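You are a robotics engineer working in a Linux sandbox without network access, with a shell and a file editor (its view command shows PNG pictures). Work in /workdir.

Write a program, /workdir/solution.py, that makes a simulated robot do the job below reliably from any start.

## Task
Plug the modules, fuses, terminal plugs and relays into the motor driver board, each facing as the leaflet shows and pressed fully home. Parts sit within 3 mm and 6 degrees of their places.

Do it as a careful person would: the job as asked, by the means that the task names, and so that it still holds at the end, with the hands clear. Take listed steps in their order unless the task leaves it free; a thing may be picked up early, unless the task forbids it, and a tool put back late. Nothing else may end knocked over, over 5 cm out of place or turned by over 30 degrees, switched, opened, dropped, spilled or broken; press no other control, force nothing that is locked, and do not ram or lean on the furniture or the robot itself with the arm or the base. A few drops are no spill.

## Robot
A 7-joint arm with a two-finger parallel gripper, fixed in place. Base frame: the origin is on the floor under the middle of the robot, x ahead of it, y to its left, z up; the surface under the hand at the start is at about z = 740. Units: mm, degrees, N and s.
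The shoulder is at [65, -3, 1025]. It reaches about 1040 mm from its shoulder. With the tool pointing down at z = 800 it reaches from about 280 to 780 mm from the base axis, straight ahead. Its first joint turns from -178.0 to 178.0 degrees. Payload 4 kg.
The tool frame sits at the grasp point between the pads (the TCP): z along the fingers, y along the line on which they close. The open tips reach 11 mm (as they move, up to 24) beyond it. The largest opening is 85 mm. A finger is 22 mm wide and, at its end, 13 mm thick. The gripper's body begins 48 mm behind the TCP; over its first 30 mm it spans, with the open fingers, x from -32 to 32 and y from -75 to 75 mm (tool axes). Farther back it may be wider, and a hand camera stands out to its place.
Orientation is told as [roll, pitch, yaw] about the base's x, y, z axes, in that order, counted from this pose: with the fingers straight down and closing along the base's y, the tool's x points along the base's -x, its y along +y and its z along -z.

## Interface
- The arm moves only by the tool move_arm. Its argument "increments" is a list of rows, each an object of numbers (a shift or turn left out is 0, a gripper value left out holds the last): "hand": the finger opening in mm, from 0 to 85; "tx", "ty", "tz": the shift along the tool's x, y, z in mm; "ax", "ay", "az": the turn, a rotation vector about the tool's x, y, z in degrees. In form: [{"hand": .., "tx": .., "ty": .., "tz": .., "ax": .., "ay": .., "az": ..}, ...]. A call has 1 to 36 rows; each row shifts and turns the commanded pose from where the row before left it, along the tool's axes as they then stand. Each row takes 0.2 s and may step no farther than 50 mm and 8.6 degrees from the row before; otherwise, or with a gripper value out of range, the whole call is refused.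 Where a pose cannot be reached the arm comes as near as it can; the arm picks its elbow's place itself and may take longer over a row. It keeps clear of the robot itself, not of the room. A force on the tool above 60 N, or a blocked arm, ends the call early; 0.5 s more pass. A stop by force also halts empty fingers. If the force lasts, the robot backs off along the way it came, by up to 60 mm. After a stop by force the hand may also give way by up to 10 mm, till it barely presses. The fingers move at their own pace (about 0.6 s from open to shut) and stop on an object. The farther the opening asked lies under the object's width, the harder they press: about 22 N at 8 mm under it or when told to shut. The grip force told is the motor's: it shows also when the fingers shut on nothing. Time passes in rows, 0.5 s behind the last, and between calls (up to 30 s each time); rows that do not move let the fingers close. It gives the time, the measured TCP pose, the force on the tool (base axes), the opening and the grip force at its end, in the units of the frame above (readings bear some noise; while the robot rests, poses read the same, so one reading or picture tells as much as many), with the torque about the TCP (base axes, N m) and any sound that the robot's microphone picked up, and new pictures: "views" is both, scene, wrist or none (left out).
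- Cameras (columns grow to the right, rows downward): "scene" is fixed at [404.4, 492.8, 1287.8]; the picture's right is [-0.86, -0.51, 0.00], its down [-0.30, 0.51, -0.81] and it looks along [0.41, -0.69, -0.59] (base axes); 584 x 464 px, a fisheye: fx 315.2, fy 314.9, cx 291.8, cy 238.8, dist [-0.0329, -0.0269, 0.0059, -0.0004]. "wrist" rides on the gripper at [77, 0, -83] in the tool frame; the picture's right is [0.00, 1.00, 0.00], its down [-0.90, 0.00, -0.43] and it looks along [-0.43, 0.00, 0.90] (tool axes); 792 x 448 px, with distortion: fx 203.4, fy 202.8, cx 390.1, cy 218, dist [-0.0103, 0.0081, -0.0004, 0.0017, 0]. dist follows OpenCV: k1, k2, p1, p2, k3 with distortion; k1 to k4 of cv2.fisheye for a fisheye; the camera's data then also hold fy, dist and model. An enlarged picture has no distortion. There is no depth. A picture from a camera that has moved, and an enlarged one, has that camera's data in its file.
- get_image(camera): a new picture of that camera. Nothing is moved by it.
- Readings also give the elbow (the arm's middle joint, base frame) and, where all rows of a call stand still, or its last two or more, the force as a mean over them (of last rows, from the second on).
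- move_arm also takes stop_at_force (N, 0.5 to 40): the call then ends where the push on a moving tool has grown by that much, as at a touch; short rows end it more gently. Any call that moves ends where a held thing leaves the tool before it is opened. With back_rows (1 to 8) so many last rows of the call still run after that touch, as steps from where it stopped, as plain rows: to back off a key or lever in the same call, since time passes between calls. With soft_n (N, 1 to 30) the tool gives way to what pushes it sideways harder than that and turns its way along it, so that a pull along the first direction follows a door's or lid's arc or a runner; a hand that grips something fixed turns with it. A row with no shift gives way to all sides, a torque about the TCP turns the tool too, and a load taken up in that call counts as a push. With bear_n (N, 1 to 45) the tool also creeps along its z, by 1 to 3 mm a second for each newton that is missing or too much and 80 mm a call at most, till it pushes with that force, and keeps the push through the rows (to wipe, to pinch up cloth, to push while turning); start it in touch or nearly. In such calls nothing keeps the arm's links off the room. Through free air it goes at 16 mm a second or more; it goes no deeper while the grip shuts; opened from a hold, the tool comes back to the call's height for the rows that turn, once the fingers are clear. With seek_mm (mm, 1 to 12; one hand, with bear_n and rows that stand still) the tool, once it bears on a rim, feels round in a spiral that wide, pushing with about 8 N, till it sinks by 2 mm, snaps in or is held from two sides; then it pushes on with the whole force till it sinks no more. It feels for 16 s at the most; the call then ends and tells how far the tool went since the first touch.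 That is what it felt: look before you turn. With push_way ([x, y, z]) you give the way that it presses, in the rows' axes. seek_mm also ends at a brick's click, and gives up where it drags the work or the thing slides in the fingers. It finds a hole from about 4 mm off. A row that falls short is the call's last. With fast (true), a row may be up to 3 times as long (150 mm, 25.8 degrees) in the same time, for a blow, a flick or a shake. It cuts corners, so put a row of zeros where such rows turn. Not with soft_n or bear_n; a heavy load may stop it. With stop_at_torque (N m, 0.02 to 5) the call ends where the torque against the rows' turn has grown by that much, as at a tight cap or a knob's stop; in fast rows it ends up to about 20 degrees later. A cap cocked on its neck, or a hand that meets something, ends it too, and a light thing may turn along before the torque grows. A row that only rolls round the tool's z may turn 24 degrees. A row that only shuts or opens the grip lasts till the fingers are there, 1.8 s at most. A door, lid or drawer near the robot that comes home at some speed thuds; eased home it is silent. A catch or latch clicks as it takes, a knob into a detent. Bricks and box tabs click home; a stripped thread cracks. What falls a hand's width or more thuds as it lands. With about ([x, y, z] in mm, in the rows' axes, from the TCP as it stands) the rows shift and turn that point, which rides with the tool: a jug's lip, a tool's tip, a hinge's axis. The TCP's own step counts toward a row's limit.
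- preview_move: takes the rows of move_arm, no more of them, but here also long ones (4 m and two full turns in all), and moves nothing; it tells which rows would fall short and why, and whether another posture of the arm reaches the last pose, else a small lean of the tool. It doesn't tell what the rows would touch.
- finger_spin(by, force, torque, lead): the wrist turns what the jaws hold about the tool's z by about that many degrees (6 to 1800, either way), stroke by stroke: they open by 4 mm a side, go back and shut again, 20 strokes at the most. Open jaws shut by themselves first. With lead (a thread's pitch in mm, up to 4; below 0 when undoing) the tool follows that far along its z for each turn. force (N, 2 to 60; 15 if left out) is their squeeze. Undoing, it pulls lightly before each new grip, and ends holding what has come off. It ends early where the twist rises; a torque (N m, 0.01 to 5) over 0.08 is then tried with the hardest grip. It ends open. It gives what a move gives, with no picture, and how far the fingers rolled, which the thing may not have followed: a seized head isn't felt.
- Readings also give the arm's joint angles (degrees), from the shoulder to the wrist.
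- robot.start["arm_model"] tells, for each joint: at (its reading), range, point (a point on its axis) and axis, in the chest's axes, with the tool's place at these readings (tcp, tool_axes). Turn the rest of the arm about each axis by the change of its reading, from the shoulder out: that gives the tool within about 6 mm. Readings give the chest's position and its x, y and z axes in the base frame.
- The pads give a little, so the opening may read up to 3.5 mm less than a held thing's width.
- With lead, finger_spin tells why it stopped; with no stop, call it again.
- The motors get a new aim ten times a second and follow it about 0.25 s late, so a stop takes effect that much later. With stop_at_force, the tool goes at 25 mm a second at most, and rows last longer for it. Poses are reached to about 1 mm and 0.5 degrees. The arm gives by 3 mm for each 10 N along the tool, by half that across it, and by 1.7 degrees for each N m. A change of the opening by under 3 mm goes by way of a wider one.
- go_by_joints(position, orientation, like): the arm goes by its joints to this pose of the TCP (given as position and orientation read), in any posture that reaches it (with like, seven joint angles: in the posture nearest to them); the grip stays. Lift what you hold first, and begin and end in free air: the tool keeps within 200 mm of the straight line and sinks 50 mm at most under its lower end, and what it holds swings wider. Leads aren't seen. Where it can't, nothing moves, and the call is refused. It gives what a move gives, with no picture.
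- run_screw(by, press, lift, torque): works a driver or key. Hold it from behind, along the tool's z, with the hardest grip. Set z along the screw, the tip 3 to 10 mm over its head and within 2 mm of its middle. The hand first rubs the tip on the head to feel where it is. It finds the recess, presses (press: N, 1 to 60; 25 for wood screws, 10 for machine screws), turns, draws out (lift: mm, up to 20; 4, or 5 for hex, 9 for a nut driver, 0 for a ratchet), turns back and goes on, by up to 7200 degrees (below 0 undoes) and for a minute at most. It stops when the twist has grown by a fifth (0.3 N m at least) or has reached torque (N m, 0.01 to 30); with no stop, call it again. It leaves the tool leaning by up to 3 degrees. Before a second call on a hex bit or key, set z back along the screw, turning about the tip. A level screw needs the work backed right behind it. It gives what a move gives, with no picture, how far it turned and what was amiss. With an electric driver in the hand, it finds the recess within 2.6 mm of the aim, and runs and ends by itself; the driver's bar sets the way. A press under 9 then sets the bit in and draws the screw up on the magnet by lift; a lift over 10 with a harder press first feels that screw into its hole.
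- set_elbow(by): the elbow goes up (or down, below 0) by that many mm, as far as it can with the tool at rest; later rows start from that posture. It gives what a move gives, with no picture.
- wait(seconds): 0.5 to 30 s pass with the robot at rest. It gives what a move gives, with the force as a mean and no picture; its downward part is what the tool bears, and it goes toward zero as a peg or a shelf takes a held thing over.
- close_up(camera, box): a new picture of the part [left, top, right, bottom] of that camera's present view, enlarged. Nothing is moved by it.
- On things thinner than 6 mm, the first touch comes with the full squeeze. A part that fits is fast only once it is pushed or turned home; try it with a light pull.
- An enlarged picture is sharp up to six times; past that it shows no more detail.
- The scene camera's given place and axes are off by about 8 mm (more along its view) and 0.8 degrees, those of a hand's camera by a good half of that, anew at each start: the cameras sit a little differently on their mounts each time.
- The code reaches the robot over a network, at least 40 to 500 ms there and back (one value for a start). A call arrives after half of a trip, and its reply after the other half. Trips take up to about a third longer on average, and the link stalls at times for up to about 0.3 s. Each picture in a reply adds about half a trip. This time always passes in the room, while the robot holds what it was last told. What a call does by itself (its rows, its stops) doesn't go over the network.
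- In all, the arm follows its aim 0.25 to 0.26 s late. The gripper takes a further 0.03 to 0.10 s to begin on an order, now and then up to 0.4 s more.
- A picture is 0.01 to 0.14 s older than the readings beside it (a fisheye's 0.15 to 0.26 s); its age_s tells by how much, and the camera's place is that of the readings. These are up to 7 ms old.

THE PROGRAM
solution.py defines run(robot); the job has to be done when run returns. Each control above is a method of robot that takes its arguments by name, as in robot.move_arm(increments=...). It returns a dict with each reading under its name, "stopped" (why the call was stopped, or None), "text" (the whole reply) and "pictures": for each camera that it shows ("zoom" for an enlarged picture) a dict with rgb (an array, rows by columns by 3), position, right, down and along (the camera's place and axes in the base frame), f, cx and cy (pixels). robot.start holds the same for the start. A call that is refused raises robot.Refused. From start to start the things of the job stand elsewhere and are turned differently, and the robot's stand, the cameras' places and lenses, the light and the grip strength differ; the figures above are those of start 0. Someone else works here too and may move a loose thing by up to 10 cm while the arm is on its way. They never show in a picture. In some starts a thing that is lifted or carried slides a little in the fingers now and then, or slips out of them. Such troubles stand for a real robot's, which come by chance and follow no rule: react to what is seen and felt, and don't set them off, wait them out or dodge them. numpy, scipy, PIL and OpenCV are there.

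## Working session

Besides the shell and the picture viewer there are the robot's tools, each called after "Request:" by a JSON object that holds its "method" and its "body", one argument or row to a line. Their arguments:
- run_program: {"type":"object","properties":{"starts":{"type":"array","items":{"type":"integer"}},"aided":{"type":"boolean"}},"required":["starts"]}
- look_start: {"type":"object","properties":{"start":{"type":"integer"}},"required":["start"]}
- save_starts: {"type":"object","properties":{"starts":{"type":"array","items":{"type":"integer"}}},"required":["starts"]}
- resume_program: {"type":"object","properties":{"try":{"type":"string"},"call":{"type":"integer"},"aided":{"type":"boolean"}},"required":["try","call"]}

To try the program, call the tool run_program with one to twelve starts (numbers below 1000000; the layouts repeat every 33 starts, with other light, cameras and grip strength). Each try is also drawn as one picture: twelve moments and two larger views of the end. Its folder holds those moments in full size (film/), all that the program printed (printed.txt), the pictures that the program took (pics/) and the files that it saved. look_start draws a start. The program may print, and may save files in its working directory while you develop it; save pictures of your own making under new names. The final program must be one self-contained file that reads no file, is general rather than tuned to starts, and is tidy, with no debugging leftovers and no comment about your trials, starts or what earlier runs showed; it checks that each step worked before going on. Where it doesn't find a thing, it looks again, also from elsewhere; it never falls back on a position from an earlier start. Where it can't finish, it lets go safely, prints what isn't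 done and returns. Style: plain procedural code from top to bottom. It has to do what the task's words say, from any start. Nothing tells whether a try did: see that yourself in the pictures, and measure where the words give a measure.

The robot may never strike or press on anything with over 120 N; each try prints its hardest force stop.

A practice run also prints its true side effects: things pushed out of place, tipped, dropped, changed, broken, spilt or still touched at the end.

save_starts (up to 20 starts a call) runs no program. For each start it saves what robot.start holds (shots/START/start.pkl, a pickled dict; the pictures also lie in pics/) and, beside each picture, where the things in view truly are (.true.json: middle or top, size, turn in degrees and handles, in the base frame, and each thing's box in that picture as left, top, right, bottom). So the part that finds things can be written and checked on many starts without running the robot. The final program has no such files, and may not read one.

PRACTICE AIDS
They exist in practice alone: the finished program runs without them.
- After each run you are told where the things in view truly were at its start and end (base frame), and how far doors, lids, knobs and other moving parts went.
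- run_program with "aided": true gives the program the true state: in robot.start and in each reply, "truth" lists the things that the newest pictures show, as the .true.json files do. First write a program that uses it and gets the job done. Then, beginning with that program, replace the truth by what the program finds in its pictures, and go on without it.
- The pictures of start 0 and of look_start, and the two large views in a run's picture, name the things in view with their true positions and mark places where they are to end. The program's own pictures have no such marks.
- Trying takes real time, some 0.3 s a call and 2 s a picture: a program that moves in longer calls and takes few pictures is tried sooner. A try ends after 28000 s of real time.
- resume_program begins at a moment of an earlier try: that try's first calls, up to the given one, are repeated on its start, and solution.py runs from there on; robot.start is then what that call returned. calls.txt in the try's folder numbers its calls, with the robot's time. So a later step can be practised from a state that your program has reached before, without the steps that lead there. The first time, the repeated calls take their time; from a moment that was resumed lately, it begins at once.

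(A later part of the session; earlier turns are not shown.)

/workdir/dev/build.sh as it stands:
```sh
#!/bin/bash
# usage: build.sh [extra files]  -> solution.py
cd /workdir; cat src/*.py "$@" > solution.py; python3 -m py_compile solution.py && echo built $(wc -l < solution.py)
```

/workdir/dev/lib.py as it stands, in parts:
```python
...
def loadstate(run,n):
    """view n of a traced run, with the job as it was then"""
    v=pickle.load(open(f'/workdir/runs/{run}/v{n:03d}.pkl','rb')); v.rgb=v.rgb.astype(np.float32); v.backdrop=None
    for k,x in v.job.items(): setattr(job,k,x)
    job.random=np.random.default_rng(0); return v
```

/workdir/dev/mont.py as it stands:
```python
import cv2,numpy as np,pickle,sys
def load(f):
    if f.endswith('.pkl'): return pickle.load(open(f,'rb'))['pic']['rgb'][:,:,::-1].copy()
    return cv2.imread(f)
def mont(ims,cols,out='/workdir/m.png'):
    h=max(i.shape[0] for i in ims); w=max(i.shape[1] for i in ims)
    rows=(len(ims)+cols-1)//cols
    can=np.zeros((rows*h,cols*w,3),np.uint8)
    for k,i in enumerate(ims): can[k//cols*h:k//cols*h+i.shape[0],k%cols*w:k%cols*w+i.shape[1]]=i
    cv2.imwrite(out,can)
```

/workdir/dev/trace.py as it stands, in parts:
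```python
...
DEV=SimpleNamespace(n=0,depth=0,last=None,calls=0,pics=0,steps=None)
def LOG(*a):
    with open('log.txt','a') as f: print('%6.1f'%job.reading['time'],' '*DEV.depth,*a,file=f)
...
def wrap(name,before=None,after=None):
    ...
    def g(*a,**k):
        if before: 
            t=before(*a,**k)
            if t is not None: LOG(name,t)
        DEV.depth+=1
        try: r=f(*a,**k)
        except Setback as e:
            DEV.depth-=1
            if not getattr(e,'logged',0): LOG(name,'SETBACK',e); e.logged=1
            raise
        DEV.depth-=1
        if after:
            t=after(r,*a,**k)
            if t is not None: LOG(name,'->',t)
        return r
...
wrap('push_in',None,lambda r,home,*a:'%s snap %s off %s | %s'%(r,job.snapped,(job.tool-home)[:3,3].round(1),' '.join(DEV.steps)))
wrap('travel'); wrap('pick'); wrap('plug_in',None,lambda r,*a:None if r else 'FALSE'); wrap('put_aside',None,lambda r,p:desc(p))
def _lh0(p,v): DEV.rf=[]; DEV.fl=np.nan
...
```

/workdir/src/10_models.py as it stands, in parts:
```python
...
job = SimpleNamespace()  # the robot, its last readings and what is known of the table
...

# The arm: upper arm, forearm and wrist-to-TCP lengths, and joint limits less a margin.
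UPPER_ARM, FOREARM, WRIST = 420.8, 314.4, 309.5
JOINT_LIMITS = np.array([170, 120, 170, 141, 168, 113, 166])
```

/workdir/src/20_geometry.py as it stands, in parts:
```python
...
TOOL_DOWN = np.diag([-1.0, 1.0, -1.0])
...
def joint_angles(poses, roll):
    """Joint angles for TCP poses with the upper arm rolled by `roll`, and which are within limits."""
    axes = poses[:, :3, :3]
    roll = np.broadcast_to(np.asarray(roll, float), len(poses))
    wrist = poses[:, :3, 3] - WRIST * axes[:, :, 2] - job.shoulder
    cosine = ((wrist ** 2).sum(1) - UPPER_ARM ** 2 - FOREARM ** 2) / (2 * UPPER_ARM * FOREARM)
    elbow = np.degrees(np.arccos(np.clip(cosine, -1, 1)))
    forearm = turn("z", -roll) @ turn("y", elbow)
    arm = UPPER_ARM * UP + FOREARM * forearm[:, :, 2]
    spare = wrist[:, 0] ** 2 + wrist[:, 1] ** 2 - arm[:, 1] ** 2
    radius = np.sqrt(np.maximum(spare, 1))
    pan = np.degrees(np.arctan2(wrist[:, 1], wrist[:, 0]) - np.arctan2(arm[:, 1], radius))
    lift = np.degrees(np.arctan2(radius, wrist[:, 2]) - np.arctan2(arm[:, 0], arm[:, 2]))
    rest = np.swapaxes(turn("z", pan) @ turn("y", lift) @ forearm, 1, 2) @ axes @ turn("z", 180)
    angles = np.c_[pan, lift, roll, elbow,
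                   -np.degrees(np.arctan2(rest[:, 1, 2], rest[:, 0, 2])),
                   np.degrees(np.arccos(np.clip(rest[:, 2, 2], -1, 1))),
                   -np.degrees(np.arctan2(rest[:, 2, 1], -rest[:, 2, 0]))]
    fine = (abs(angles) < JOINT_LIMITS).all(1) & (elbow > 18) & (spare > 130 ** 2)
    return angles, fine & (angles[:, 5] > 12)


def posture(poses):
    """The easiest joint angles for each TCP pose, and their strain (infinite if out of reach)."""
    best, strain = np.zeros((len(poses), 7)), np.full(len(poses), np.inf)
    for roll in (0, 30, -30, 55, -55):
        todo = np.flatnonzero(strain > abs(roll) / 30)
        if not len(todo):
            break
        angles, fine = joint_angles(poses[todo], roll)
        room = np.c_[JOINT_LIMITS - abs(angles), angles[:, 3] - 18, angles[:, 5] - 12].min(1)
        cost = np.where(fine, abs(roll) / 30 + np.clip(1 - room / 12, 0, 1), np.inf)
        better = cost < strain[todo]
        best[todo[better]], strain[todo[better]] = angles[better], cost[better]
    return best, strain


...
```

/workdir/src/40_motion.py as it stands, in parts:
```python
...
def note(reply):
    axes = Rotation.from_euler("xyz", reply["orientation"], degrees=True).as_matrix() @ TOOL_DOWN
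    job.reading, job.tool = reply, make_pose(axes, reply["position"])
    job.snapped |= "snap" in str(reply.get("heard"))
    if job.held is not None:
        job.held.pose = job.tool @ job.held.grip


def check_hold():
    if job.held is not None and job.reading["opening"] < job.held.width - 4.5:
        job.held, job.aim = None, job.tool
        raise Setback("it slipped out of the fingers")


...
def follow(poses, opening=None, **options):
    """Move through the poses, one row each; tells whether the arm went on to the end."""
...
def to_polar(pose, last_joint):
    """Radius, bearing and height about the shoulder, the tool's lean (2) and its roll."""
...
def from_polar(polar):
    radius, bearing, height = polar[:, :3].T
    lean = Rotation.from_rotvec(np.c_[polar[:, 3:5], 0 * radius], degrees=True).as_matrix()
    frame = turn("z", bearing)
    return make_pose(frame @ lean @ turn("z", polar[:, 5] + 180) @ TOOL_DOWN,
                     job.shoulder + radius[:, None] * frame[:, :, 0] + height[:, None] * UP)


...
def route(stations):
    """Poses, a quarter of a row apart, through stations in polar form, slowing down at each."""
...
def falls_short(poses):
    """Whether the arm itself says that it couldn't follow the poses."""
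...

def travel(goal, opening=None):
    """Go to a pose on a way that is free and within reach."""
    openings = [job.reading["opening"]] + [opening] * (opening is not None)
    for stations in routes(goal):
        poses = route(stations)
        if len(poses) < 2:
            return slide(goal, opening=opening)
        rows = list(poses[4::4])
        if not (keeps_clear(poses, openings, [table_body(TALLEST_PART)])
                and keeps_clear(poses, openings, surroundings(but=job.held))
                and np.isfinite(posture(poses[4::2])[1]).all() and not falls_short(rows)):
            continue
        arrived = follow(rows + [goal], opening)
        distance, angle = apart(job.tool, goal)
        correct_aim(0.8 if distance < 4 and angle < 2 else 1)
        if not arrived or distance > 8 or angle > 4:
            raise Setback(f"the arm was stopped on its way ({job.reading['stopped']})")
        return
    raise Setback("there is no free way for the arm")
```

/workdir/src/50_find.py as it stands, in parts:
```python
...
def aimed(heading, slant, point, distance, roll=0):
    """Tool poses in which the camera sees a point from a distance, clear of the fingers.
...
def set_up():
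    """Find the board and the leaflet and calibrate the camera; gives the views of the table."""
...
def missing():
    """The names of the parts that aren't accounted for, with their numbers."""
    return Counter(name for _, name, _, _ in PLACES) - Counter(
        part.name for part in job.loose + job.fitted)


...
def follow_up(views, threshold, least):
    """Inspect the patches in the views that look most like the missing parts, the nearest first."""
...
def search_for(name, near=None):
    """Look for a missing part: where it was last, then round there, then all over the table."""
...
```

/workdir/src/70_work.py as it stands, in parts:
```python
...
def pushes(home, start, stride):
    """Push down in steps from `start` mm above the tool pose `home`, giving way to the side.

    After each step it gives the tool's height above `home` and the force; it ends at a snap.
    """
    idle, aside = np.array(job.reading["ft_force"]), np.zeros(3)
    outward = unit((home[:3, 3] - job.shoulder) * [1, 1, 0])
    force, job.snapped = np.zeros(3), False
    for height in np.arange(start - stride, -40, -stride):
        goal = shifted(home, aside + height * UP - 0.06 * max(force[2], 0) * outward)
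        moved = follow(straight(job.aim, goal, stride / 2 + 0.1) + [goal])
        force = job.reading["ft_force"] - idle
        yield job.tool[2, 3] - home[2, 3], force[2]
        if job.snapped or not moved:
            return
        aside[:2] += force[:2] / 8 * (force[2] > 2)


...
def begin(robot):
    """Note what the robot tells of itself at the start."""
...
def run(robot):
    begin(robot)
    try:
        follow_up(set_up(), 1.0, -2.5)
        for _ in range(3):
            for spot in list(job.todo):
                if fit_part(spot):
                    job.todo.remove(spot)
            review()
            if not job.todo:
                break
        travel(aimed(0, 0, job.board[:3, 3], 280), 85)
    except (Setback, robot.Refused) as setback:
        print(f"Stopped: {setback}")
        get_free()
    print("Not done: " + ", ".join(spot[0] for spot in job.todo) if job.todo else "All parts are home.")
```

```bash
cd /workdir; cat > dev/q1.py <<'E'
from lib import *
for n in range(int(sys.argv[2]),int(sys.argv[3])):
    v=loadstate(sys.argv[1],n); j=np.array(job.reading['joint angles']); a,s=posture(job.tool[None]); b,_=joint_angles(job.tool[None],0)
    print(n,'%.0f'%job.reading['time'],j.round(0),b[0].round(0),s.round(1), job.tool[:3,3].round(0))
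E
python3 dev/q1.py 016_start2 62 92; python3 dev/q1.py 016_start0 74 86;python3 dev/q1.py 016_start0 150 162; python3 -c "
import pickle; s=pickle.load(open('shots/0/start.pkl','rb')); print(s['arm_model'])"
```

```text
62 522 [-37.  45.  12.  82. -10.  54. -24.] [-44.  45.   0.  82.  -0.  53. -32.] [0.] [ 457. -378.  823.]
63 536 [-37.  45.  12.  82. -10.  54. -24.] [-43.  45.   0.  82.  -0.  53. -32.] [0.] [ 458. -377.  825.]
64 543 [-1. 41. -6. 93.  6. 45. -7.] [ 3. 41.  0. 94.  0. 45. -3.] [0.] [560.  27. 811.]
65 563 [-1. 39. -6. 92.  5. 50. -7.] [ 3. 38.  0. 92. -0. 50. -3.] [0.] [562.  27. 842.]
66 569 [ 19.  64. -11.  43.  10.  61.   3.] [23. 64.  0. 43. -2. 61.  8.] [0.] [741. 300. 817.]
67 583 [ 20.  65. -11.  42.   9.  62.   3.] [23. 64.  0. 43. -2. 61.  7.] [0.] [741. 299. 815.]
68 590 [ 64.  46.   7.  85.  15.  38. -61.] [ 60.  46.   0.  85.  23.  39. -67.] [0.] [427. 484. 818.]
69 606 [ 64.  43.   4.  85.  10.  45. -60.] [ 62.  43.   0.  85.  14.  45. -63.] [0.] [378. 478. 836.]
70 610 [ 32.  66.  -5.  44. -29.  86. -86.] [ 33.  66.   0.  44. -34.  87. -84.] [0.] [473. 478. 845.]
71 626 [105.  60.  50. 104.  27.  10. -99.] [  74.   50.    0.  103.   89.   44. -143.] [0.] [420. 483. 815.]
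72 639 [105.  61.  51. 104.  26.  10. -97.] [  74.   50.    0.  103.   89.   44. -144.] [0.] [419. 482. 814.]
73 651 [-31.  41. -25. 115. -70.  -9. -90.] [ -13.   37.    0.  116. -114.    7.  -53.] [1.] [601. -91. 809.]
74 672 [ -48.   47.  -48.  123.  -44.  -27. -108.] [ -15.   35.    0.  125. -151.   21.  -13.] [0.2] [599. -89. 838.]
75 681 [-19.  62.  -3.  47.   2.  76.  -0.] [-18.  61.   0.  48.  -1.  76.   1.] [0.] [ 670. -189.  815.]
76 694 [-19.  62.  -3.  47.   1.  77.  -0.] [-18.  62.   0.  47.  -1.  77.   1.] [0.] [ 670. -188.  816.]
77 703 [-40.  56.  16.  62. -22.  68. -68.] [-47.  55.   0.  62.  -8.  66. -77.] [0.] [ 508. -422.  814.]
78 718 [-46.  56.  11.  56. -26.  78. -58.] [-51.  56.   0.  55. -17.  77. -62.] [0.] [ 511. -412.  853.]
79 723 [-27.  62.   8.  46.  14.  88.   9.] [-30.  62.   0.  46.  20.  88.   6.] [0.] [ 517. -386.  848.]
80 736 [-76.  83. -42.  36. -10.  91. 114.] [-66.  78.   0.  37. -48.  98. 126.] [0.] [ 499. -430.  812.]
81 750 [-76.  83. -42.  36. -10.  90. 114.] [-66.  78.   0.  38. -48.  98. 127.] [0.] [ 499. -430.  812.]
82 758 [-10.  67.  -7.  45.   9.  98.   5.] [-8. 67.  0. 45.  4. 98.  7.] [0.] [580. -90. 805.]
83 778 [ -9.  66.  -6.  43.   9. 102.   6.] [ -7.  65.   0.  43.   4. 102.   8.] [0.1] [580. -89. 836.]
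84 784 [ 38.  43.   8. 130.   7. -42.  -8.] [  33.   43.    0.  130. -178.   42.  180.] [1.3] [529. 308. 818.]
85 796 [ 37.  43.   7. 130.   7. -42.  -7.] [  32.   43.    0.  130. -178.   42.  180.] [1.3] [531. 307. 819.]
86 804 [ -7.  66.   3.  51.   3. 100.   8.] [ -8.  66.   0.  51.   5. 100.   7.] [0.] [529. -90. 806.]
87 824 [ -7.  64.   3.  50.   3. 104.   9.] [ -8.  64.   0.  50.   5. 104.   8.] [0.2] [529. -90. 837.]
88 832 [-36.  44. -21.  86.  18.  53.  90.] [-23.  42.   0.  87.  -0.  51. 104.] [0.] [ 545. -206.  830.]
89 844 [-36.  44. -21.  86.  18.  53.  89.] [-23.  42.   0.  86.  -0.  51. 104.] [0.] [ 546. -206.  830.]
90 852 [  2.  40. -22. 100.  20.  44.  56.] [ 16.  37.   0. 101.  -0.  42.  74.] [0.] [506. 130. 815.]
91 874 [ -0.  37. -24.  99.  18.  48.  58.] [ 16.  34.   0. 100.  -1.  46.  75.] [0.] [506. 130. 846.]
74 540 [ -7.  33.  23. 114. -20.  35. -46.] [-23.  32.   0. 113.   2.  33. -67.] [0.] [ 433. -168.  815.]
75 553 [-10.  28.  18. 112. -15.  44. -32.] [-23.  27.   0. 112.  -3.  43. -44.] [0.] [ 424. -140.  854.]
76 558 [ 10.  38.   7. 106.  34.  58.  18.] [  5.  38.   0. 106.  38.  60.  14.] [0.] [ 436. -132.  850.]
77 567 [-68.  76. -36.  67. -10.  92. 134.] [-52.  70.   0.  68. -35. 100. 155.] [0.1] [ 434. -197.  812.]
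78 577 [-68.  76. -36.  67.  -9.  92. 134.] [-52.  70.   0.  68. -35. 100. 155.] [0.1] [ 434. -196.  811.]
79 586 [ 39.  42.  34. 126.  22. -21. 135.] [ 15.  38.   0. 125. 151.  23.  14.] [0.1] [590.  78. 811.]
80 602 [ 39.  37.  34. 126.  24. -18. 134.] [ 15.  34.   0. 125. 147.  20.  18.] [0.3] [591.  78. 841.]
81 609 [-21.  68. -48.  82.  -1.  64. 114.] [  4.  57.   0.  83. -42.  76. 146.] [0.] [479. 226. 812.]
82 620 [-21.  68. -48.  82.  -0.  64. 114.] [  3.  57.   0.  83. -42.  76. 146.] [0.] [478. 225. 815.]
83 633 [  -5.   47.    4.  125. -166.   43.   -9.] [  -8.   47.    0.  125. -168.   42.   -5.] [1.] [644. -42. 802.]
84 652 [ -20.   39.  -17.  108. -145.   -3.  -23.] [ -9.  37.   0. 109. -74.   8. -99.] [1.] [651. -45. 840.]
85 660 [ -41.   56.  -70.  111. -121.  -64.  127.] [  1.  32.   0. 113.   0.  38.   2.] [0.] [449.   6. 815.]
150 1220 [ 12.  58. -39.  75.  26.  35.  24.] [ 31.  51.   0.  76. -30.  36.  63.] [0.] [600. 428. 824.]
151 1223 [60. 75. -9. 26. 49. 88. 18.] [61. 75.  0. 27. 41. 86. 20.] [0.3] [567. 508. 840.]
152 1230 [52. 68. -9. 42. 52. 71. 23.] [54. 68.  0. 43. 44. 69. 25.] [0.] [640. 466. 840.]
153 1235 [ 27.  55. -17.  65.  13.  38. -54.] [ 35.  53.   0.  66.  -9.  38. -40.] [0.] [641. 446. 838.]
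154 1242 [ 29.  45. -10.  77.   5.  60. -81.] [ 35.  44.   0.  77.  -3.  60. -75.] [0.] [510. 329. 855.]
155 1245 [ 51.  65. -11.  52.  39.  96. -18.] [ 56.  64.   0.  52.  30.  93. -14.] [0.] [489. 349. 838.]
156 1252 [-59.  80. -58.  65.  10.  85. 115.] [-36.  66.   0.  66. -37.  94. 149.] [0.] [ 520. -106.  812.]
157 1264 [-59.  80. -58.  65.  10.  85. 115.] [-36.  66.   0.  66. -37.  94. 148.] [0.] [ 520. -107.  814.]
158 1273 [ -8.  70. -12.  40.  10. 104.   1.] [ -5.  70.   0.  41.   0. 103.   5.] [0.2] [575. -41. 804.]
159 1289 [ -8.  68. -12.  39.   9. 107.   2.] [ -5.  67.   0.  40.  -0. 107.   6.] [0.5] [576. -44. 838.]
160 1295 [-23.  67. -13.  36.  12.  79.  12.] [-19.  66.   0.  36.   0.  78.  16.] [0.] [ 712. -226.  820.]
161 1309 [-22.  67. -12.  35.  12.  79.  12.] [-19.  66.   0.  36.   0.  79.  16.] [0.] [ 714. -223.  824.]
{'at': [56.91, 18.22, -2.63, 91.96, 0.88, 69.83, 120.3], 'range': [[-175.0, 175.0], [-126.0, 126.0], [-175.0, 175.0], [2.0, 145.0], [-175.0, 175.0], [-117.0, 117.0], [-175.0, 175.0]], 'point': [[60.0, 0.0, -128.4], [64.5, -2.9, 0.0], [105.8, 48.7, 199.8], [136.2, 107.1, 399.7], [229.4, 279.2, 328.0], [279.4, 365.2, 291.5], [279.3, 365.3, 124.0]], 'axis': [[0.0, 0.0, 1.0], [-0.8378, 0.546, 0.0], [-0.1708, -0.262, -0.9498], [-0.8607, 0.509, 0.0143], [-0.4736, -0.8105, 0.3446], [-0.8634, 0.5045, 0.0], [-0.0001, -0.0001, 1.0]], 'slides': [False, False, False, False, False, False, False], 'tcp': [279.3, 365.3, -18.0], 'tool_axes': [[-1.0, 0.0, -0.0001], [0.0, 1.0, 0.0001], [0.0001, 0.0001, -1.0]]}
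```

```bash
cd /workdir; cp -r src src_v2; python3 - <<'E'
import re
def sub(f,a,b):
    s=open(f).read(); assert s.count(a)==1,(f,a,s.count(a)); open(f,'w').write(s.replace(a,b))
sub('src/10_models.py',"JOINT_LIMITS = np.array([170, 120, 170, 141, 168, 113, 166])","JOINT_LIMITS = np.array([170, 120, 170, 141, 78, 113, 166])")
sub('src/10_models.py',"# The arm: upper arm, forearm and wrist-to-TCP lengths, and joint limits less a margin.","# The arm: upper arm, forearm and wrist-to-TCP lengths, and the joint angles that it may take.")
sub('src/20_geometry.py','''    angles = np.c_[pan, lift, roll, elbow,
                   -np.degrees(np.arctan2(rest[:, 1, 2], rest[:, 0, 2])),
                   np.degrees(np.arccos(np.clip(rest[:, 2, 2], -1, 1))),
                   -np.degrees(np.arctan2(rest[:, 2, 1], -rest[:, 2, 0]))]
    fine = (abs(angles) < JOINT_LIMITS).all(1) & (elbow > 18) & (spare > 130 ** 2)
    return angles, fine & (angles[:, 5] > 12)
''','''    bend = np.where(rest[:, 0, 2] < 0, -1, 1)  # the wrist bends either way rather than wind up
    angles = np.c_[pan, lift, roll, elbow,
                   -np.degrees(np.arctan2(bend * rest[:, 1, 2], bend * rest[:, 0, 2])),
                   bend * np.degrees(np.arccos(np.clip(rest[:, 2, 2], -1, 1))),
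                   -np.degrees(np.arctan2(bend * rest[:, 2, 1], -bend * rest[:, 2, 0]))]
    return angles, (abs(angles) < JOINT_LIMITS).all(1) & (elbow > 18) & (spare > 130 ** 2)
''')
sub('src/20_geometry.py','''    for roll in (0, 30, -30, 55, -55):
        todo = np.flatnonzero(strain > abs(roll) / 30)
        if not len(todo):
            break
        angles, fine = joint_angles(poses[todo], roll)
        room = np.c_[JOINT_LIMITS - abs(angles), angles[:, 3] - 18, angles[:, 5] - 12].min(1)
        cost = np.where(fine, abs(roll) / 30 + np.clip(1 - room / 12, 0, 1), np.inf)
''','''    for roll in (0, 15, -15, 35, -35, 55, -55):
        todo = np.flatnonzero(strain > abs(roll) / 35)
        if not len(todo):
            break
        angles, fine = joint_angles(poses[todo], roll)
        room = np.c_[JOINT_LIMITS - abs(angles), angles[:, 3] - 18].min(1)
        cost = abs(roll) / 35 + (angles[:, 4] / 80) ** 2 + np.clip(1 - room / 12, 0, 1)
        cost[~fine] = np.inf
''')
sub('src/40_motion.py','''def travel(goal, opening=None):
    """Go to a pose on a way that is free and within reach."""
    openings''','''def within_reach(poses):
    """Whether a way stays within easy reach once it has got there."""
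    fine = np.isfinite(posture(poses)[1])
    return fine[fine.argmax():].all()


def unwind():
    """Bring the arm back to its usual posture, in the free air high above the table."""
    start = to_polar(job.aim, job.reading["joint angles"][6])
    high = np.array([400, start[1], job.table + 280 - job.shoulder[2], 0, 0, start[5]])
    follow(list(route([start, start + [0, 0, 70, 0, 0, 0], high])[4::4]))
    rest = from_polar(np.r_[high[:5], 0][None])
    angles = Rotation.from_matrix(rest[0, :3, :3] @ TOOL_DOWN).as_euler("xyz", degrees=True)
    try:
        note(job.robot.go_by_joints(position=rest[0, :3, 3].tolist(), orientation=angles.tolist(),
                                    like=posture(rest)[0][0].tolist()))
    except job.robot.Refused as refusal:
        print(f"The arm stays wound up: {refusal}")
    job.aim = job.tool
    check_hold()


def travel(goal, opening=None):
    """Go to a pose on a way that is free and within reach."""
    if abs(job.reading["joint angles"][4]) > 105 or abs(job.reading["joint angles"][2]) > 85:
        unwind()
    openings''')
sub('src/40_motion.py',"and np.isfinite(posture(poses[4::2])[1]).all() and not falls_short(rows)):","and within_reach(poses[4::2]) and not falls_short(rows)):")
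sub('src/70_work.py',"        if job.snapped or not moved:\n","        if job.snapped or not moved or np.linalg.norm((job.tool - home)[:2, 3]) > 3.2:\n")
sub('src/70_work.py',"        follow_up(set_up(), 1.0, -2.5)\n","        follow_up(set_up(), 1.0, -2.5)\n        for name in missing():\n            if name in missing():\n                search_for(name)\n")
sub('dev/trace.py',"wrap('travel');","""def _fs(r,*a): DEV.short=getattr(DEV,'short',0)+r
wrap('falls_short',None,_fs)
def _tr0(*a): DEV.short=0
def _tr(r,*a):
    j=np.array(job.reading['joint angles'])
    if abs(j[4])>80 or abs(j[2])>60 or abs(j[6])>170 or DEV.short: return 'JOINTS %s model %s previews refused %d'%(j.round(),posture(job.tool[None])[0][0].round(),DEV.short)
wrap('unwind',lambda:'UNWIND %s'%job.reading['joint angles'],lambda r:'%s %s'%(job.reading['joint angles'],job.reading['stopped']))
wrap('travel',_tr0,_tr);""")
sub('dev/trace.py',"LOG(name,'SETBACK',e); e.logged=1","LOG(name,'SETBACK',e,('short %d'%DEV.short) if name=='travel' else ''); e.logged=1")
E
cat dev/x_common.py | head -30
cat > dev/x_unw.py <<'E'

def run(robot):
    begin(robot); job.table=740; job.mount_error=np.zeros(6)
    for pos,like in (([450,0,900],[-41,56,-70,111,-121,-64,127]),([650,200,900],[-7,86,-89,59,-116,-64,42]),([500,-100,880],[-5,47,4,125,-166,43,-9])):
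        note(robot.go_by_joints(position=pos,orientation=[0,0,180],like=like)); job.aim=job.tool
        print(job.reading['text'][:300]); print(job.reading['joint angles'],job.reading['time'])
        travel(aimed(0,0,np.array([600,0,750.]),250),85); print('after',job.reading['joint angles'],job.reading['time'])
E
dev/build.sh dev/trace.py dev/x_unw.py
```

```text
import pickle, time
np.set_printoptions(precision=2,suppress=True,linewidth=200)
def LOG(*a):
    with open('log.txt','a') as f: print(*a,file=f)
def savev(name,view):
    v=SimpleNamespace(**{k:x for k,x in vars(view).items() if k not in('backdrop','blockers','rgb')}); v.rgb=view.rgb.round().clip(0,255).astype(np.uint8)
    pickle.dump(v,open(name+'.pkl','wb'))
def init3(robot):
    job.robot=robot; job.held=None; note(robot.start); job.aim=job.tool
    job.shoulder=np.array([60.,0,1025]); job.random=np.random.default_rng(0)
    w=robot.start['pictures']['wrist']
    job.lens=SimpleNamespace(size=np.array([792,448]),focal=w['f'],centre=np.array([w['cx'],w['cy']]))
    job.mount=inverse(job.tool)@camera_pose(w)
    job.mount_error=np.array([-7.40390361e-04, 1.89824299e-03, 2.08241968e-03, -1.04796379e+00,-3.49993248e+00,  6.12537733e+00])
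    job.board=make_pose(turn('z',-90.087),[565.083,-24.896,753.128]); job.table=739.55; job.leaflet=make_pose(turn('z',-90),[745,-25,740]); job.loose=[]; job.fitted=[]
    job.table_colour=np.array([168.78,141.56,113.62])
def view_pose(target,dist,yaw,tilt):
    R=turn('z',yaw)@turn('y',25.4-tilt)@TOOL_DOWN
    return make_pose(R,np.array(target)-R@np.array([-0.429,0,0.903])*dist-R@np.array([77,0,-83.]))
def R_(tag):
    r=job.reading; LOG(tag,'t %.1f'%r['time'],'pos',r['position'],r['orientation'],'F',r['ft_force'],'T',r['torque'],'open',r['opening'],r['finger_force'],'stop',r['stopped'],[l for l in r['text'].split('\n') if l.split(':')[0] not in ('time','position','orientation','ft_force','torque','opening','finger_force','joint angles','elbow','chest position','chest axes')])
def init(robot):
    job.robot=robot; job.held=None; note(robot.start); job.aim=job.tool
    job.shoulder=np.array([60.,0,1025]); job.random=np.random.default_rng(0)
    w=robot.start['pictures']['wrist']
    job.lens=SimpleNamespace(size=np.array([792,448]),focal=w['f'],centre=np.array([w['cx'],w['cy']]))
    job.mount=inverse(job.tool)@camera_pose(w); job.mount_error=np.zeros(6)
    job.board=None; job.table=740.; job.leaflet=None; job.loose=[]; job.fitted=[]
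def kname(n):
built 2377
```

Request:
{"method": "run_program", "body": {
  "starts": [0]
}}

```text
start 0: the program ran to its end; ended at 40 s after 13 calls; force stops 0; side effects: none; picture: runs/017_start0/film.png
truly, at the start (base frame, mm): plug-in relay middle [622.0, 499.0, 761.0], turned 155.0 degrees; plug-in relay middle [408.0, 157.0, 761.0], turned -77.0 degrees; plug-in relay middle [775.0, -301.0, 761.0], turned 145.0 degrees; stepper driver middle [441.0, 103.0, 751.0], turned -149.0 degrees; stepper driver middle [743.0, 451.0, 751.0], turned 32.0 degrees; wide terminal plug middle [535.0, 283.0, 751.0], turned 142.0 degrees; wide terminal plug middle [569.0, -75.0, 754.0], turned -158.0 degrees; wide terminal plug middle [715.0, -222.0, 750.0], turned 178.0 degrees; display module middle [461.0, -81.0, 749.0], turned -29.0 degrees; processor module middle [727.0, 256.0, 747.0], turned -156.0 degrees; narrow terminal plug middle [703.0, 472.0, 750.0], turned 19.0 degrees; red blade fuse middle [673.0, 368.0, 746.0], turned -1.0 degrees; brown blade fuse middle [455.0, 6.0, 742.0], turned -87.0 degrees; grey blade fuse middle [468.0, 241.0, 742.0], turned 35.0 degrees
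truly, at the end (base frame, mm): plug-in relay middle [622.0, 499.0, 761.0], turned 155.0 degrees; plug-in relay middle [408.0, 157.0, 761.0], turned -77.0 degrees; plug-in relay middle [775.0, -301.0, 761.0], turned 145.0 degrees; stepper driver middle [441.0, 103.0, 751.0], turned -149.0 degrees; stepper driver middle [743.0, 451.0, 751.0], turned 32.0 degrees; stepper driver middle [699.0, -95.0, 750.0], turned 90.0 degrees; wide terminal plug middle [535.0, 283.0, 751.0], turned 142.0 degrees; wide terminal plug middle [569.0, -75.0, 754.0], turned -158.0 degrees; wide terminal plug middle [715.0, -222.0, 750.0], turned 178.0 degrees; display module middle [461.0, -81.0, 749.0], turned -29.0 degrees; processor module middle [727.0, 256.0, 747.0], turned -156.0 degrees; narrow terminal plug middle [703.0, 472.0, 750.0], turned 19.0 degrees; red blade fuse middle [673.0, 368.0, 746.0], turned -1.0 degrees; brown blade fuse middle [455.0, 6.0, 742.0], turned -87.0 degrees; grey blade fuse middle [468.0, 241.0, 742.0], turned 35.0 degrees; leaflet middle [877.0, 167.0, 873.0], turned -93.0 degrees
time: 9.8
position: [450.5, 0.4, 899.8]
orientation: [0.0, 0.2, -180.0]
ft_force: [-0.2, -0.4, 0.2]
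torque: [0.02, -0.01, 0.0]
opening: 85.1
finger_force: 0.0
joint angles: [-46.6, 47.1, -78.5, 108.5, -129.7, -69.1, 130.1]
elbow: [262.0, -228.3, 1315.5]
chest position: [-0.0, 0.1, 1024.9]
chest axes
[-46.6, 47.1, -78.5, 108.5, -129.7, -69.1, 130.1] 9.8
The arm stays wound up: it found no way there; nothing moved
after [-43.1, 48.4, -75.1, 103.1, -119.8, -62.7, 128.7] 13.0
time: 15.8
position: [650.4, 199.9, 899.9]
orientation: [-0.1, 0.2, -179.9]
ft_force: [-0.5, -1.3, -0.5]
torque: [0.0, 0.03, -0.03]
opening: 85.1
finger_force: 0.1
joint angles: [-4.7, 72.8, -88.9, 55.3, -104.8, -98.6, 128.5]
elbow: [456.1, -45.3, 1156.7]
chest position: [-0.0, 0.1, 1024.9]
chest ax
[-4.7, 72.8, -88.9, 55.3, -104.8, -98.6, 128.5] 15.8
after [3.2, 24.9, 5.1, 104.8, -4.1, 38.6, 3.9] 35.2
time: 38.5
position: [500.0, -99.9, 880.1]
orientation: [0.0, -0.1, -180.0]
ft_force: [0.6, 0.0, -0.1]
torque: [0.02, -0.01, -0.03]
opening: 85.1
finger_force: 0.1
joint angles: [25.7, 42.2, 63.1, 101.2, -41.9, 63.8, 51.5]
elbow: [322.4, 117.1, 1331.7]
chest position: [-0.0, 0.1, 1024.9]
chest axes:
[25.7, 42.2, 63.1, 101.2, -41.9, 63.8, 51.5] 38.5
after [42.1, 37.1, 65.1, 106.4, -47.5, 52.8, 42.7] 40.1
```

```bash
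cd /workdir; python3 - <<'E'
def sub(f,a,b):
    s=open(f).read(); assert s.count(a)==1,(f,a,s.count(a)); open(f,'w').write(s.replace(a,b))
s=open('src/40_motion.py').read()
a=s.index('def unwind():'); b=s.index('def travel(')
s=s[:a]+'''def unwind():
    """Bring a wound-up arm back to its usual posture, in the free air high above the table."""
    start = to_polar(job.aim, job.reading["joint angles"][6])
    high = np.array([380, start[1], job.table + 330 - job.shoulder[2], 0, 0, start[5]])
    follow(list(route([start, start + [0, 0, 70, 0, 0, 0], high])[4::4]))
    for lean, roll in itertools.product((40, 20, 0), (0, 90, -90)):
        rest = from_polar(np.array([[high[0] + 5 * lean, *high[1:3], 0, -lean, roll]]))
        angles = Rotation.from_matrix(rest[0, :3, :3] @ TOOL_DOWN).as_euler("xyz", degrees=True)
        try:
            note(job.robot.go_by_joints(position=rest[0, :3, 3].tolist(), orientation=angles.tolist(),
                                        like=posture(rest)[0][0].tolist()))
        except job.robot.Refused:
            continue
        break
    job.aim = job.tool
    check_hold()


'''+s[b:]
open('src/40_motion.py','w').write(s)
sub('src/40_motion.py','''    if abs(job.reading["joint angles"][4]) > 105 or abs(job.reading["joint angles"][2]) > 85:
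''','''    if abs(posture(job.tool[None])[0][0] - job.reading["joint angles"])[[2, 4]].max() > 75:
''')
E
cat > dev/x_unw.py <<'E'

def run(robot):
    begin(robot); job.table=740; job.mount_error=np.zeros(6)
    for pos,like in (([450,0,900],[-41,56,-70,111,-121,-64,127]),([650,200,900],[-7,86,-89,59,-116,-64,42]),([500,-100,880],[-5,47,80,110,126,-60,-129]),([500,-100,880],[-5,47,-100,110,-100,-90,150])):
        try: note(robot.go_by_joints(position=pos,orientation=[0,0,180],like=like)); job.aim=job.tool
        except robot.Refused: print('refused'); continue
        print(job.reading['joint angles'],job.reading['time'])
        travel(aimed(0,0,np.array([600,0,750.]),250),85); print('after',job.reading['joint angles'],job.reading['time'])
E
dev/build.sh dev/trace.py dev/x_unw.py
```

```text
built 2380
```

Request:
{"method": "run_program", "body": {
  "starts": [0]
}}

```text
start 0: the program ran to its end; ended at 95 s after 20 calls; force stops 0; side effects: none; picture: runs/018_start0/film.png
truly, at the start (base frame, mm): plug-in relay middle [622.0, 499.0, 761.0], turned 155.0 degrees; plug-in relay middle [408.0, 157.0, 761.0], turned -77.0 degrees; plug-in relay middle [775.0, -301.0, 761.0], turned 145.0 degrees; stepper driver middle [441.0, 103.0, 751.0], turned -149.0 degrees; stepper driver middle [743.0, 451.0, 751.0], turned 32.0 degrees; wide terminal plug middle [535.0, 283.0, 751.0], turned 142.0 degrees; wide terminal plug middle [569.0, -75.0, 754.0], turned -158.0 degrees; wide terminal plug middle [715.0, -222.0, 750.0], turned 178.0 degrees; display module middle [461.0, -81.0, 749.0], turned -29.0 degrees; processor module middle [727.0, 256.0, 747.0], turned -156.0 degrees; narrow terminal plug middle [703.0, 472.0, 750.0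], turned 19.0 degrees; red blade fuse middle [673.0, 368.0, 746.0], turned -1.0 degrees; brown blade fuse middle [455.0, 6.0, 742.0], turned -87.0 degrees; grey blade fuse middle [468.0, 241.0, 742.0], turned 35.0 degrees
truly, at the end (base frame, mm): plug-in relay middle [622.0, 499.0, 761.0], turned 155.0 degrees; plug-in relay middle [408.0, 157.0, 761.0], turned -77.0 degrees; plug-in relay middle [775.0, -301.0, 761.0], turned 145.0 degrees; stepper driver middle [441.0, 103.0, 751.0], turned -149.0 degrees; stepper driver middle [743.0, 451.0, 751.0], turned 32.0 degrees; stepper driver middle [699.0, -95.0, 750.0], turned 90.0 degrees; wide terminal plug middle [535.0, 283.0, 751.0], turned 142.0 degrees; wide terminal plug middle [569.0, -75.0, 754.0], turned -158.0 degrees; wide terminal plug middle [715.0, -222.0, 750.0], turned 178.0 degrees; display module middle [461.0, -81.0, 749.0], turned -29.0 degrees; processor module middle [727.0, 256.0, 747.0], turned -156.0 degrees; narrow terminal plug middle [703.0, 472.0, 750.0], turned 19.0 degrees; red blade fuse middle [673.0, 368.0, 746.0], turned -1.0 degrees; brown blade fuse middle [455.0, 6.0, 742.0], turned -87.0 degrees; grey blade fuse middle [468.0, 241.0, 742.0], turned 35.0 degrees; leaflet middle [877.0, 167.0, 873.0], turned -93.0 degrees
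[-46.2, 46.6, -77.8, 108.1, -130.4, -69.1, 130.5] 9.8
after [-1.1, 24.7, -1.3, 104.9, 1.3, 38.3, -1.0] 23.6
[-4.4, 72.5, -88.0, 54.6, -105.6, -98.5, 128.9] 34.9
after [4.0, 25.1, 6.0, 104.7, -4.4, 38.3, 4.3] 48.3
[28.8, 46.7, 71.0, 101.4, 132.4, -68.3, -123.6] 56.4
after [-3.1, 24.9, -3.7, 105.1, 2.9, 38.3, -1.9] 71.0
[-48.4, 44.1, -59.4, 98.8, -137.3, -62.4, 155.1] 80.7
after [-1.5, 24.9, -2.0, 104.6, 1.8, 38.9, -1.7] 95.2
```

```bash
cd /workdir; cat > dev/summ.sh <<'E'
#!/bin/bash
# usage: summ.sh runprefix
for d in /workdir/runs/$1*; do echo "##### $(basename $d) plans $(grep -c 'plan_' $d/log.txt)"; awk '/=== /{sec=$0; sub(/.*=== /,"",sec)} /SETBACK|NOTHING|NONE|FALSE|DOUBT|FAILED|UNWIND|JOINTS|HEARD|press_home|push_in -> False|snap False|plan_pinch|search_for|survey \([1-9]|END|Traceback|Error|shift_seen -> None|make_sure -> False|missing \{.+\}/{l=$0; gsub(/  +/," ",l); k=l; sub(/^ *[0-9.]+/,"",k); if(k==prev){n++} else {if(n)print "   (x" n+1 ")"; n=0; print "[" sec "]" substr(l,1,170)}; prev=k}' $d/log.txt; done
E
chmod +x dev/summ.sh
dev/build.sh dev/trace.py
```

```text
built 2372
```

Request:
{"method": "run_program", "body": {
  "starts": [5,9,10,16]
}}

```text
start 5: the program ran to its end; ended at 1079 s after 673 calls; force stops 0; side effects: none; picture: runs/019_start5/film.png
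truly, at the start (base frame, mm): plug-in relay middle [734.0, 366.0, 761.0], turned -161.0 degrees; plug-in relay middle [552.0, 252.0, 765.0], turned -92.0 degrees; plug-in relay middle [377.0, 45.0, 761.0], turned -87.0 degrees; stepper driver middle [483.0, 416.0, 755.0], turned 125.0 degrees; stepper driver middle [713.0, 228.0, 751.0], turned 22.0 degrees; stepper driver middle [532.0, -104.0, 751.0], turned -90.0 degrees; wide terminal plug middle [392.0, 178.0, 750.0], turned 146.0 degrees; wide terminal plug middle [438.0, -33.0, 750.0], turned 171.0 degrees; wide terminal plug middle [688.0, -131.0, 750.0], turned -146.0 degrees; display module middle [712.0, 114.0, 749.0], turned -92.0 degrees; processor module middle [692.0, 428.0, 747.0], turned -131.0 degrees; narrow terminal plug middle [448.0, 280.0, 750.0], turned -59.0 degrees; red blade fuse middle [364.0, 276.0, 742.0], turned 138.0 degrees; brown blade fuse middle [476.0, -260.0, 745.0], turned -25.0 degrees; grey blade fuse middle [421.0, 90.0, 742.0], turned 120.0 degrees
truly, at the end (base frame, mm): plug-in relay middle [621.0, 80.0, 780.0], turned -90.0 degrees; plug-in relay middle [621.0, 130.0, 780.0], turned -91.0 degrees; plug-in relay middle [621.0, 180.0, 780.0], turned -91.0 degrees; stepper driver middle [561.0, 80.0, 767.0], turned -90.0 degrees; stepper driver middle [561.0, 130.0, 768.0], turned -90.0 degrees; stepper driver middle [561.0, 180.0, 767.0], turned -91.0 degrees; wide terminal plug middle [505.0, 131.0, 767.0], turned -90.0 degrees; wide terminal plug middle [505.0, 180.0, 767.0], turned -90.0 degrees; wide terminal plug middle [505.0, 80.0, 767.0], turned -90.0 degrees; display module middle [621.0, 20.0, 765.0], turned -90.0 degrees; processor module middle [561.0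, 19.0, 764.0], turned -90.0 degrees; narrow terminal plug middle [505.0, 20.0, 767.0], turned -91.0 degrees; red blade fuse middle [507.0, -40.0, 768.0], turned -90.0 degrees; brown blade fuse middle [561.0, -40.0, 768.0], turned -90.0 degrees; grey blade fuse middle [621.0, -40.0, 769.0], turned 90.0 degrees; leaflet middle [866.0, 30.0, 873.0], turned -97.0 degrees
All parts are home.

start 9: the program ran to its end; ended at 1258 s after 776 calls; force stops 0; side effects: none; picture: runs/019_start9/film.png
truly, at the start (base frame, mm): plug-in relay middle [384.0, 103.0, 761.0], turned -103.0 degrees; plug-in relay middle [348.0, 254.0, 761.0], turned -112.0 degrees; plug-in relay middle [491.0, -181.0, 765.0], turned 100.0 degrees; stepper driver middle [692.0, 383.0, 751.0], turned 134.0 degrees; stepper driver middle [598.0, 390.0, 755.0], turned -30.0 degrees; stepper driver middle [695.0, -220.0, 751.0], turned -77.0 degrees; wide terminal plug middle [605.0, 288.0, 749.0], turned 112.0 degrees; wide terminal plug middle [368.0, -13.0, 750.0], turned 69.0 degrees; wide terminal plug middle [713.0, -154.0, 750.0], turned -87.0 degrees; display module middle [440.0, 38.0, 749.0], turned -159.0 degrees; processor module middle [454.0, 358.0, 746.0], turned -100.0 degrees; narrow terminal plug middle [456.0, 485.0, 750.0], turned 135.0 degrees; red blade fuse middle [388.0, 505.0, 742.0], turned 119.0 degrees; brown blade fuse middle [694.0, -35.0, 742.0], turned 25.0 degrees; grey blade fuse middle [663.0, 308.0, 742.0], turned -91.0 degrees; leaflet middle [862.0, 160.0, 873.0], turned -80.0 degrees
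truly, at the end (base frame, mm): plug-in relay middle [621.0, 230.0, 780.0], turned -91.0 degrees; plug-in relay middle [621.0, 180.0, 780.0], turned -91.0 degrees; plug-in relay middle [621.0, 130.0, 780.0], turned -90.0 degrees; stepper driver middle [561.0, 130.0, 767.0], turned -89.0 degrees; stepper driver middle [561.0, 180.0, 767.0], turned -90.0 degrees; stepper driver middle [561.0, 230.0, 768.0], turned -89.0 degrees; wide terminal plug middle [504.0, 180.0, 767.0], turned -90.0 degrees; wide terminal plug middle [505.0, 230.0, 767.0], turned -90.0 degrees; wide terminal plug middle [505.0, 130.0, 768.0], turned -91.0 degrees; display module middle [621.0, 70.0, 765.0], turned -90.0 degrees; processor module middle [561.0, 70.0, 763.0], turned -90.0 degrees; narrow terminal plug middle [505.0, 70.0, 768.0], turned -91.0 degrees; red blade fuse middle [507.0, 10.0, 768.0], turned -90.0 degrees; brown blade fuse middle [561.0, 10.0, 768.0], turned -90.0 degrees; grey blade fuse middle [621.0, 10.0, 768.0], turned 90.0 degrees; leaflet middle [862.0, 160.0, 873.0], turned -80.0 degrees
PROCESSOR: it slipped out of the fingers
All parts are home.

start 10: the program ran to its end; ended at 2398 s after 1345 calls; force stops 0; side effects: none; picture: runs/019_start10/film.png
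truly, at the start (base frame, mm): plug-in relay middle [381.0, 282.0, 761.0], turned 102.0 degrees; plug-in relay middle [695.0, 549.0, 761.0], turned 26.0 degrees; plug-in relay middle [698.0, 32.0, 761.0], turned -74.0 degrees; stepper driver middle [480.0, 477.0, 755.0], turned 46.0 degrees; stepper driver middle [452.0, 408.0, 751.0], turned 95.0 degrees; stepper driver middle [785.0, -45.0, 751.0], turned 178.0 degrees; wide terminal plug middle [433.0, 567.0, 750.0], turned -19.0 degrees; wide terminal plug middle [601.0, -234.0, 750.0], turned 137.0 degrees; wide terminal plug middle [554.0, -237.0, 750.0], turned -1.0 degrees; display module middle [679.0, -64.0, 749.0], turned -90.0 degrees; processor module middle [648.0, 347.0, 750.0], turned 144.0 degrees; narrow terminal plug middle [692.0, 203.0, 750.0], turned -88.0 degrees; red blade fuse middle [378.0, 231.0, 742.0], turned 168.0 degrees; brown blade fuse middle [485.0, -135.0, 746.0], turned -100.0 degrees
truly, at the end (base frame, mm): plug-in relay middle [621.0, 280.0, 780.0], turned -90.0 degrees; plug-in relay middle [621.0, 180.0, 780.0], turned -90.0 degrees; plug-in relay middle [621.0, 230.0, 780.0], turned -90.0 degrees; stepper driver middle [561.0, 180.0, 767.0], turned -90.0 degrees; stepper driver middle [561.0, 230.0, 768.0], turned -90.0 degrees; stepper driver middle [561.0, 280.0, 767.0], turned -90.0 degrees; wide terminal plug middle [505.0, 230.0, 767.0], turned -90.0 degrees; wide terminal plug middle [505.0, 180.0, 767.0], turned -88.0 degrees; wide terminal plug middle [505.0, 280.0, 767.0], turned -90.0 degrees; display module middle [621.0, 120.0, 766.0], turned -90.0 degrees; processor module middle [561.0, 120.0, 763.0], turned -90.0 degrees; narrow terminal plug middle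 [505.0, 120.0, 768.0], turned -90.0 degrees; red blade fuse middle [507.0, 60.0, 768.0], turned -90.0 degrees; brown blade fuse middle [561.0, 60.0, 768.0], turned -90.0 degrees; grey blade fuse middle [621.0, 60.0, 769.0], turned 90.0 degrees; leaflet middle [867.0, 219.0, 873.0], turned -84.0 degrees
DRIVER 2: it slipped out of the fingers
DISPLAY: it slipped out of the fingers
All parts are home.

start 16: the program ran to its end; ended at 1904 s after 1009 calls; force stops 0; side effects: none; picture: runs/019_start16/film.png
truly, at the start (base frame, mm): plug-in relay middle [728.0, 203.0, 761.0], turned 48.0 degrees; plug-in relay middle [420.0, 127.0, 761.0], turned -15.0 degrees; plug-in relay middle [554.0, -200.0, 753.0], turned -90.0 degrees; stepper driver middle [509.0, 335.0, 755.0], turned 30.0 degrees; stepper driver middle [459.0, -3.0, 751.0], turned -15.0 degrees; stepper driver middle [459.0, -224.0, 747.0], turned 105.0 degrees; wide terminal plug middle [526.0, 212.0, 754.0], turned -108.0 degrees; wide terminal plug middle [619.0, -196.0, 750.0], turned 159.0 degrees; wide terminal plug middle [365.0, -63.0, 750.0], turned -122.0 degrees; display module middle [682.0, -288.0, 749.0], turned -85.0 degrees; processor module middle [415.0, -143.0, 747.0], turned 38.0 degrees; narrow terminal plug middle [371.0, 185.0, 750.0], turned 59.0 degrees; red blade fuse middle [464.0, 92.0, 744.0], turned 97.0 degrees; brown blade fuse middle [427.0, -331.0, 742.0], turned 93.0 degrees; grey blade fuse middle [826.0, 221.0, 742.0], turned -57.0 degrees; leaflet middle [844.0, -41.0, 873.0], turned -90.0 degrees
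truly, at the end (base frame, mm): plug-in relay middle [621.0, 30.0, 780.0], turned -90.0 degrees; plug-in relay middle [621.0, -20.0, 780.0], turned -90.0 degrees; plug-in relay middle [621.0, 80.0, 780.0], turned -90.0 degrees; stepper driver middle [561.0, 80.0, 767.0], turned -90.0 degrees; stepper driver middle [561.0, 31.0, 768.0], turned -89.0 degrees; stepper driver middle [561.0, -20.0, 767.0], turned -90.0 degrees; wide terminal plug middle [505.0, 30.0, 767.0], turned -89.0 degrees; wide terminal plug middle [505.0, 80.0, 767.0], turned -90.0 degrees; wide terminal plug middle [505.0, -20.0, 767.0], turned -90.0 degrees; display module middle [621.0, -80.0, 765.0], turned -90.0 degrees; processor module middle [561.0, -80.0, 763.0], turned -90.0 degrees; narrow terminal plug middle [505.0, -80.0, 768.0], turned -90.0 degrees; red blade fuse middle [507.0, -140.0, 768.0], turned 90.0 degrees; brown blade fuse middle [561.0, -140.0, 768.0], turned 90.0 degrees; grey blade fuse middle [842.0, 210.0, 742.0], turned -66.0 degrees; leaflet middle [844.0, -41.0, 873.0], turned -90.0 degrees
DRIVER 2: there is no free way for the arm
DRIVER 2: there is no free way for the arm
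FUSE 2 A: the fingers didn't close on it as planned
FUSE 2 A: there is no free way for the arm
FUSE 2 A: the fingers didn't close on it as planned
FUSE 2 A: there is no free way for the arm
FUSE 2 A: there is no free way for the arm
FUSE 2 A: there is no free way for the arm
FUSE 2 A: the fingers didn't close on it as planned
FUSE 2 A: there is no free way for the arm
FUSE 2 A: the fingers didn't close on it as planned
FUSE 2 A: there is no free way for the arm
FUSE 2 A: there is no free way for the arm
FUSE 2 A: the fingers didn't close on it as planned
FUSE 2 A: there is no free way for the arm
FUSE 2 A: there is no free way for the arm
FUSE 2 A: there is no free way for the arm
FUSE 2 A: there is no free way for the arm
FUSE 2 A: there is no free way for the arm
FUSE 2 A: there is no free way for the arm
Not done: FUSE 2 A
```

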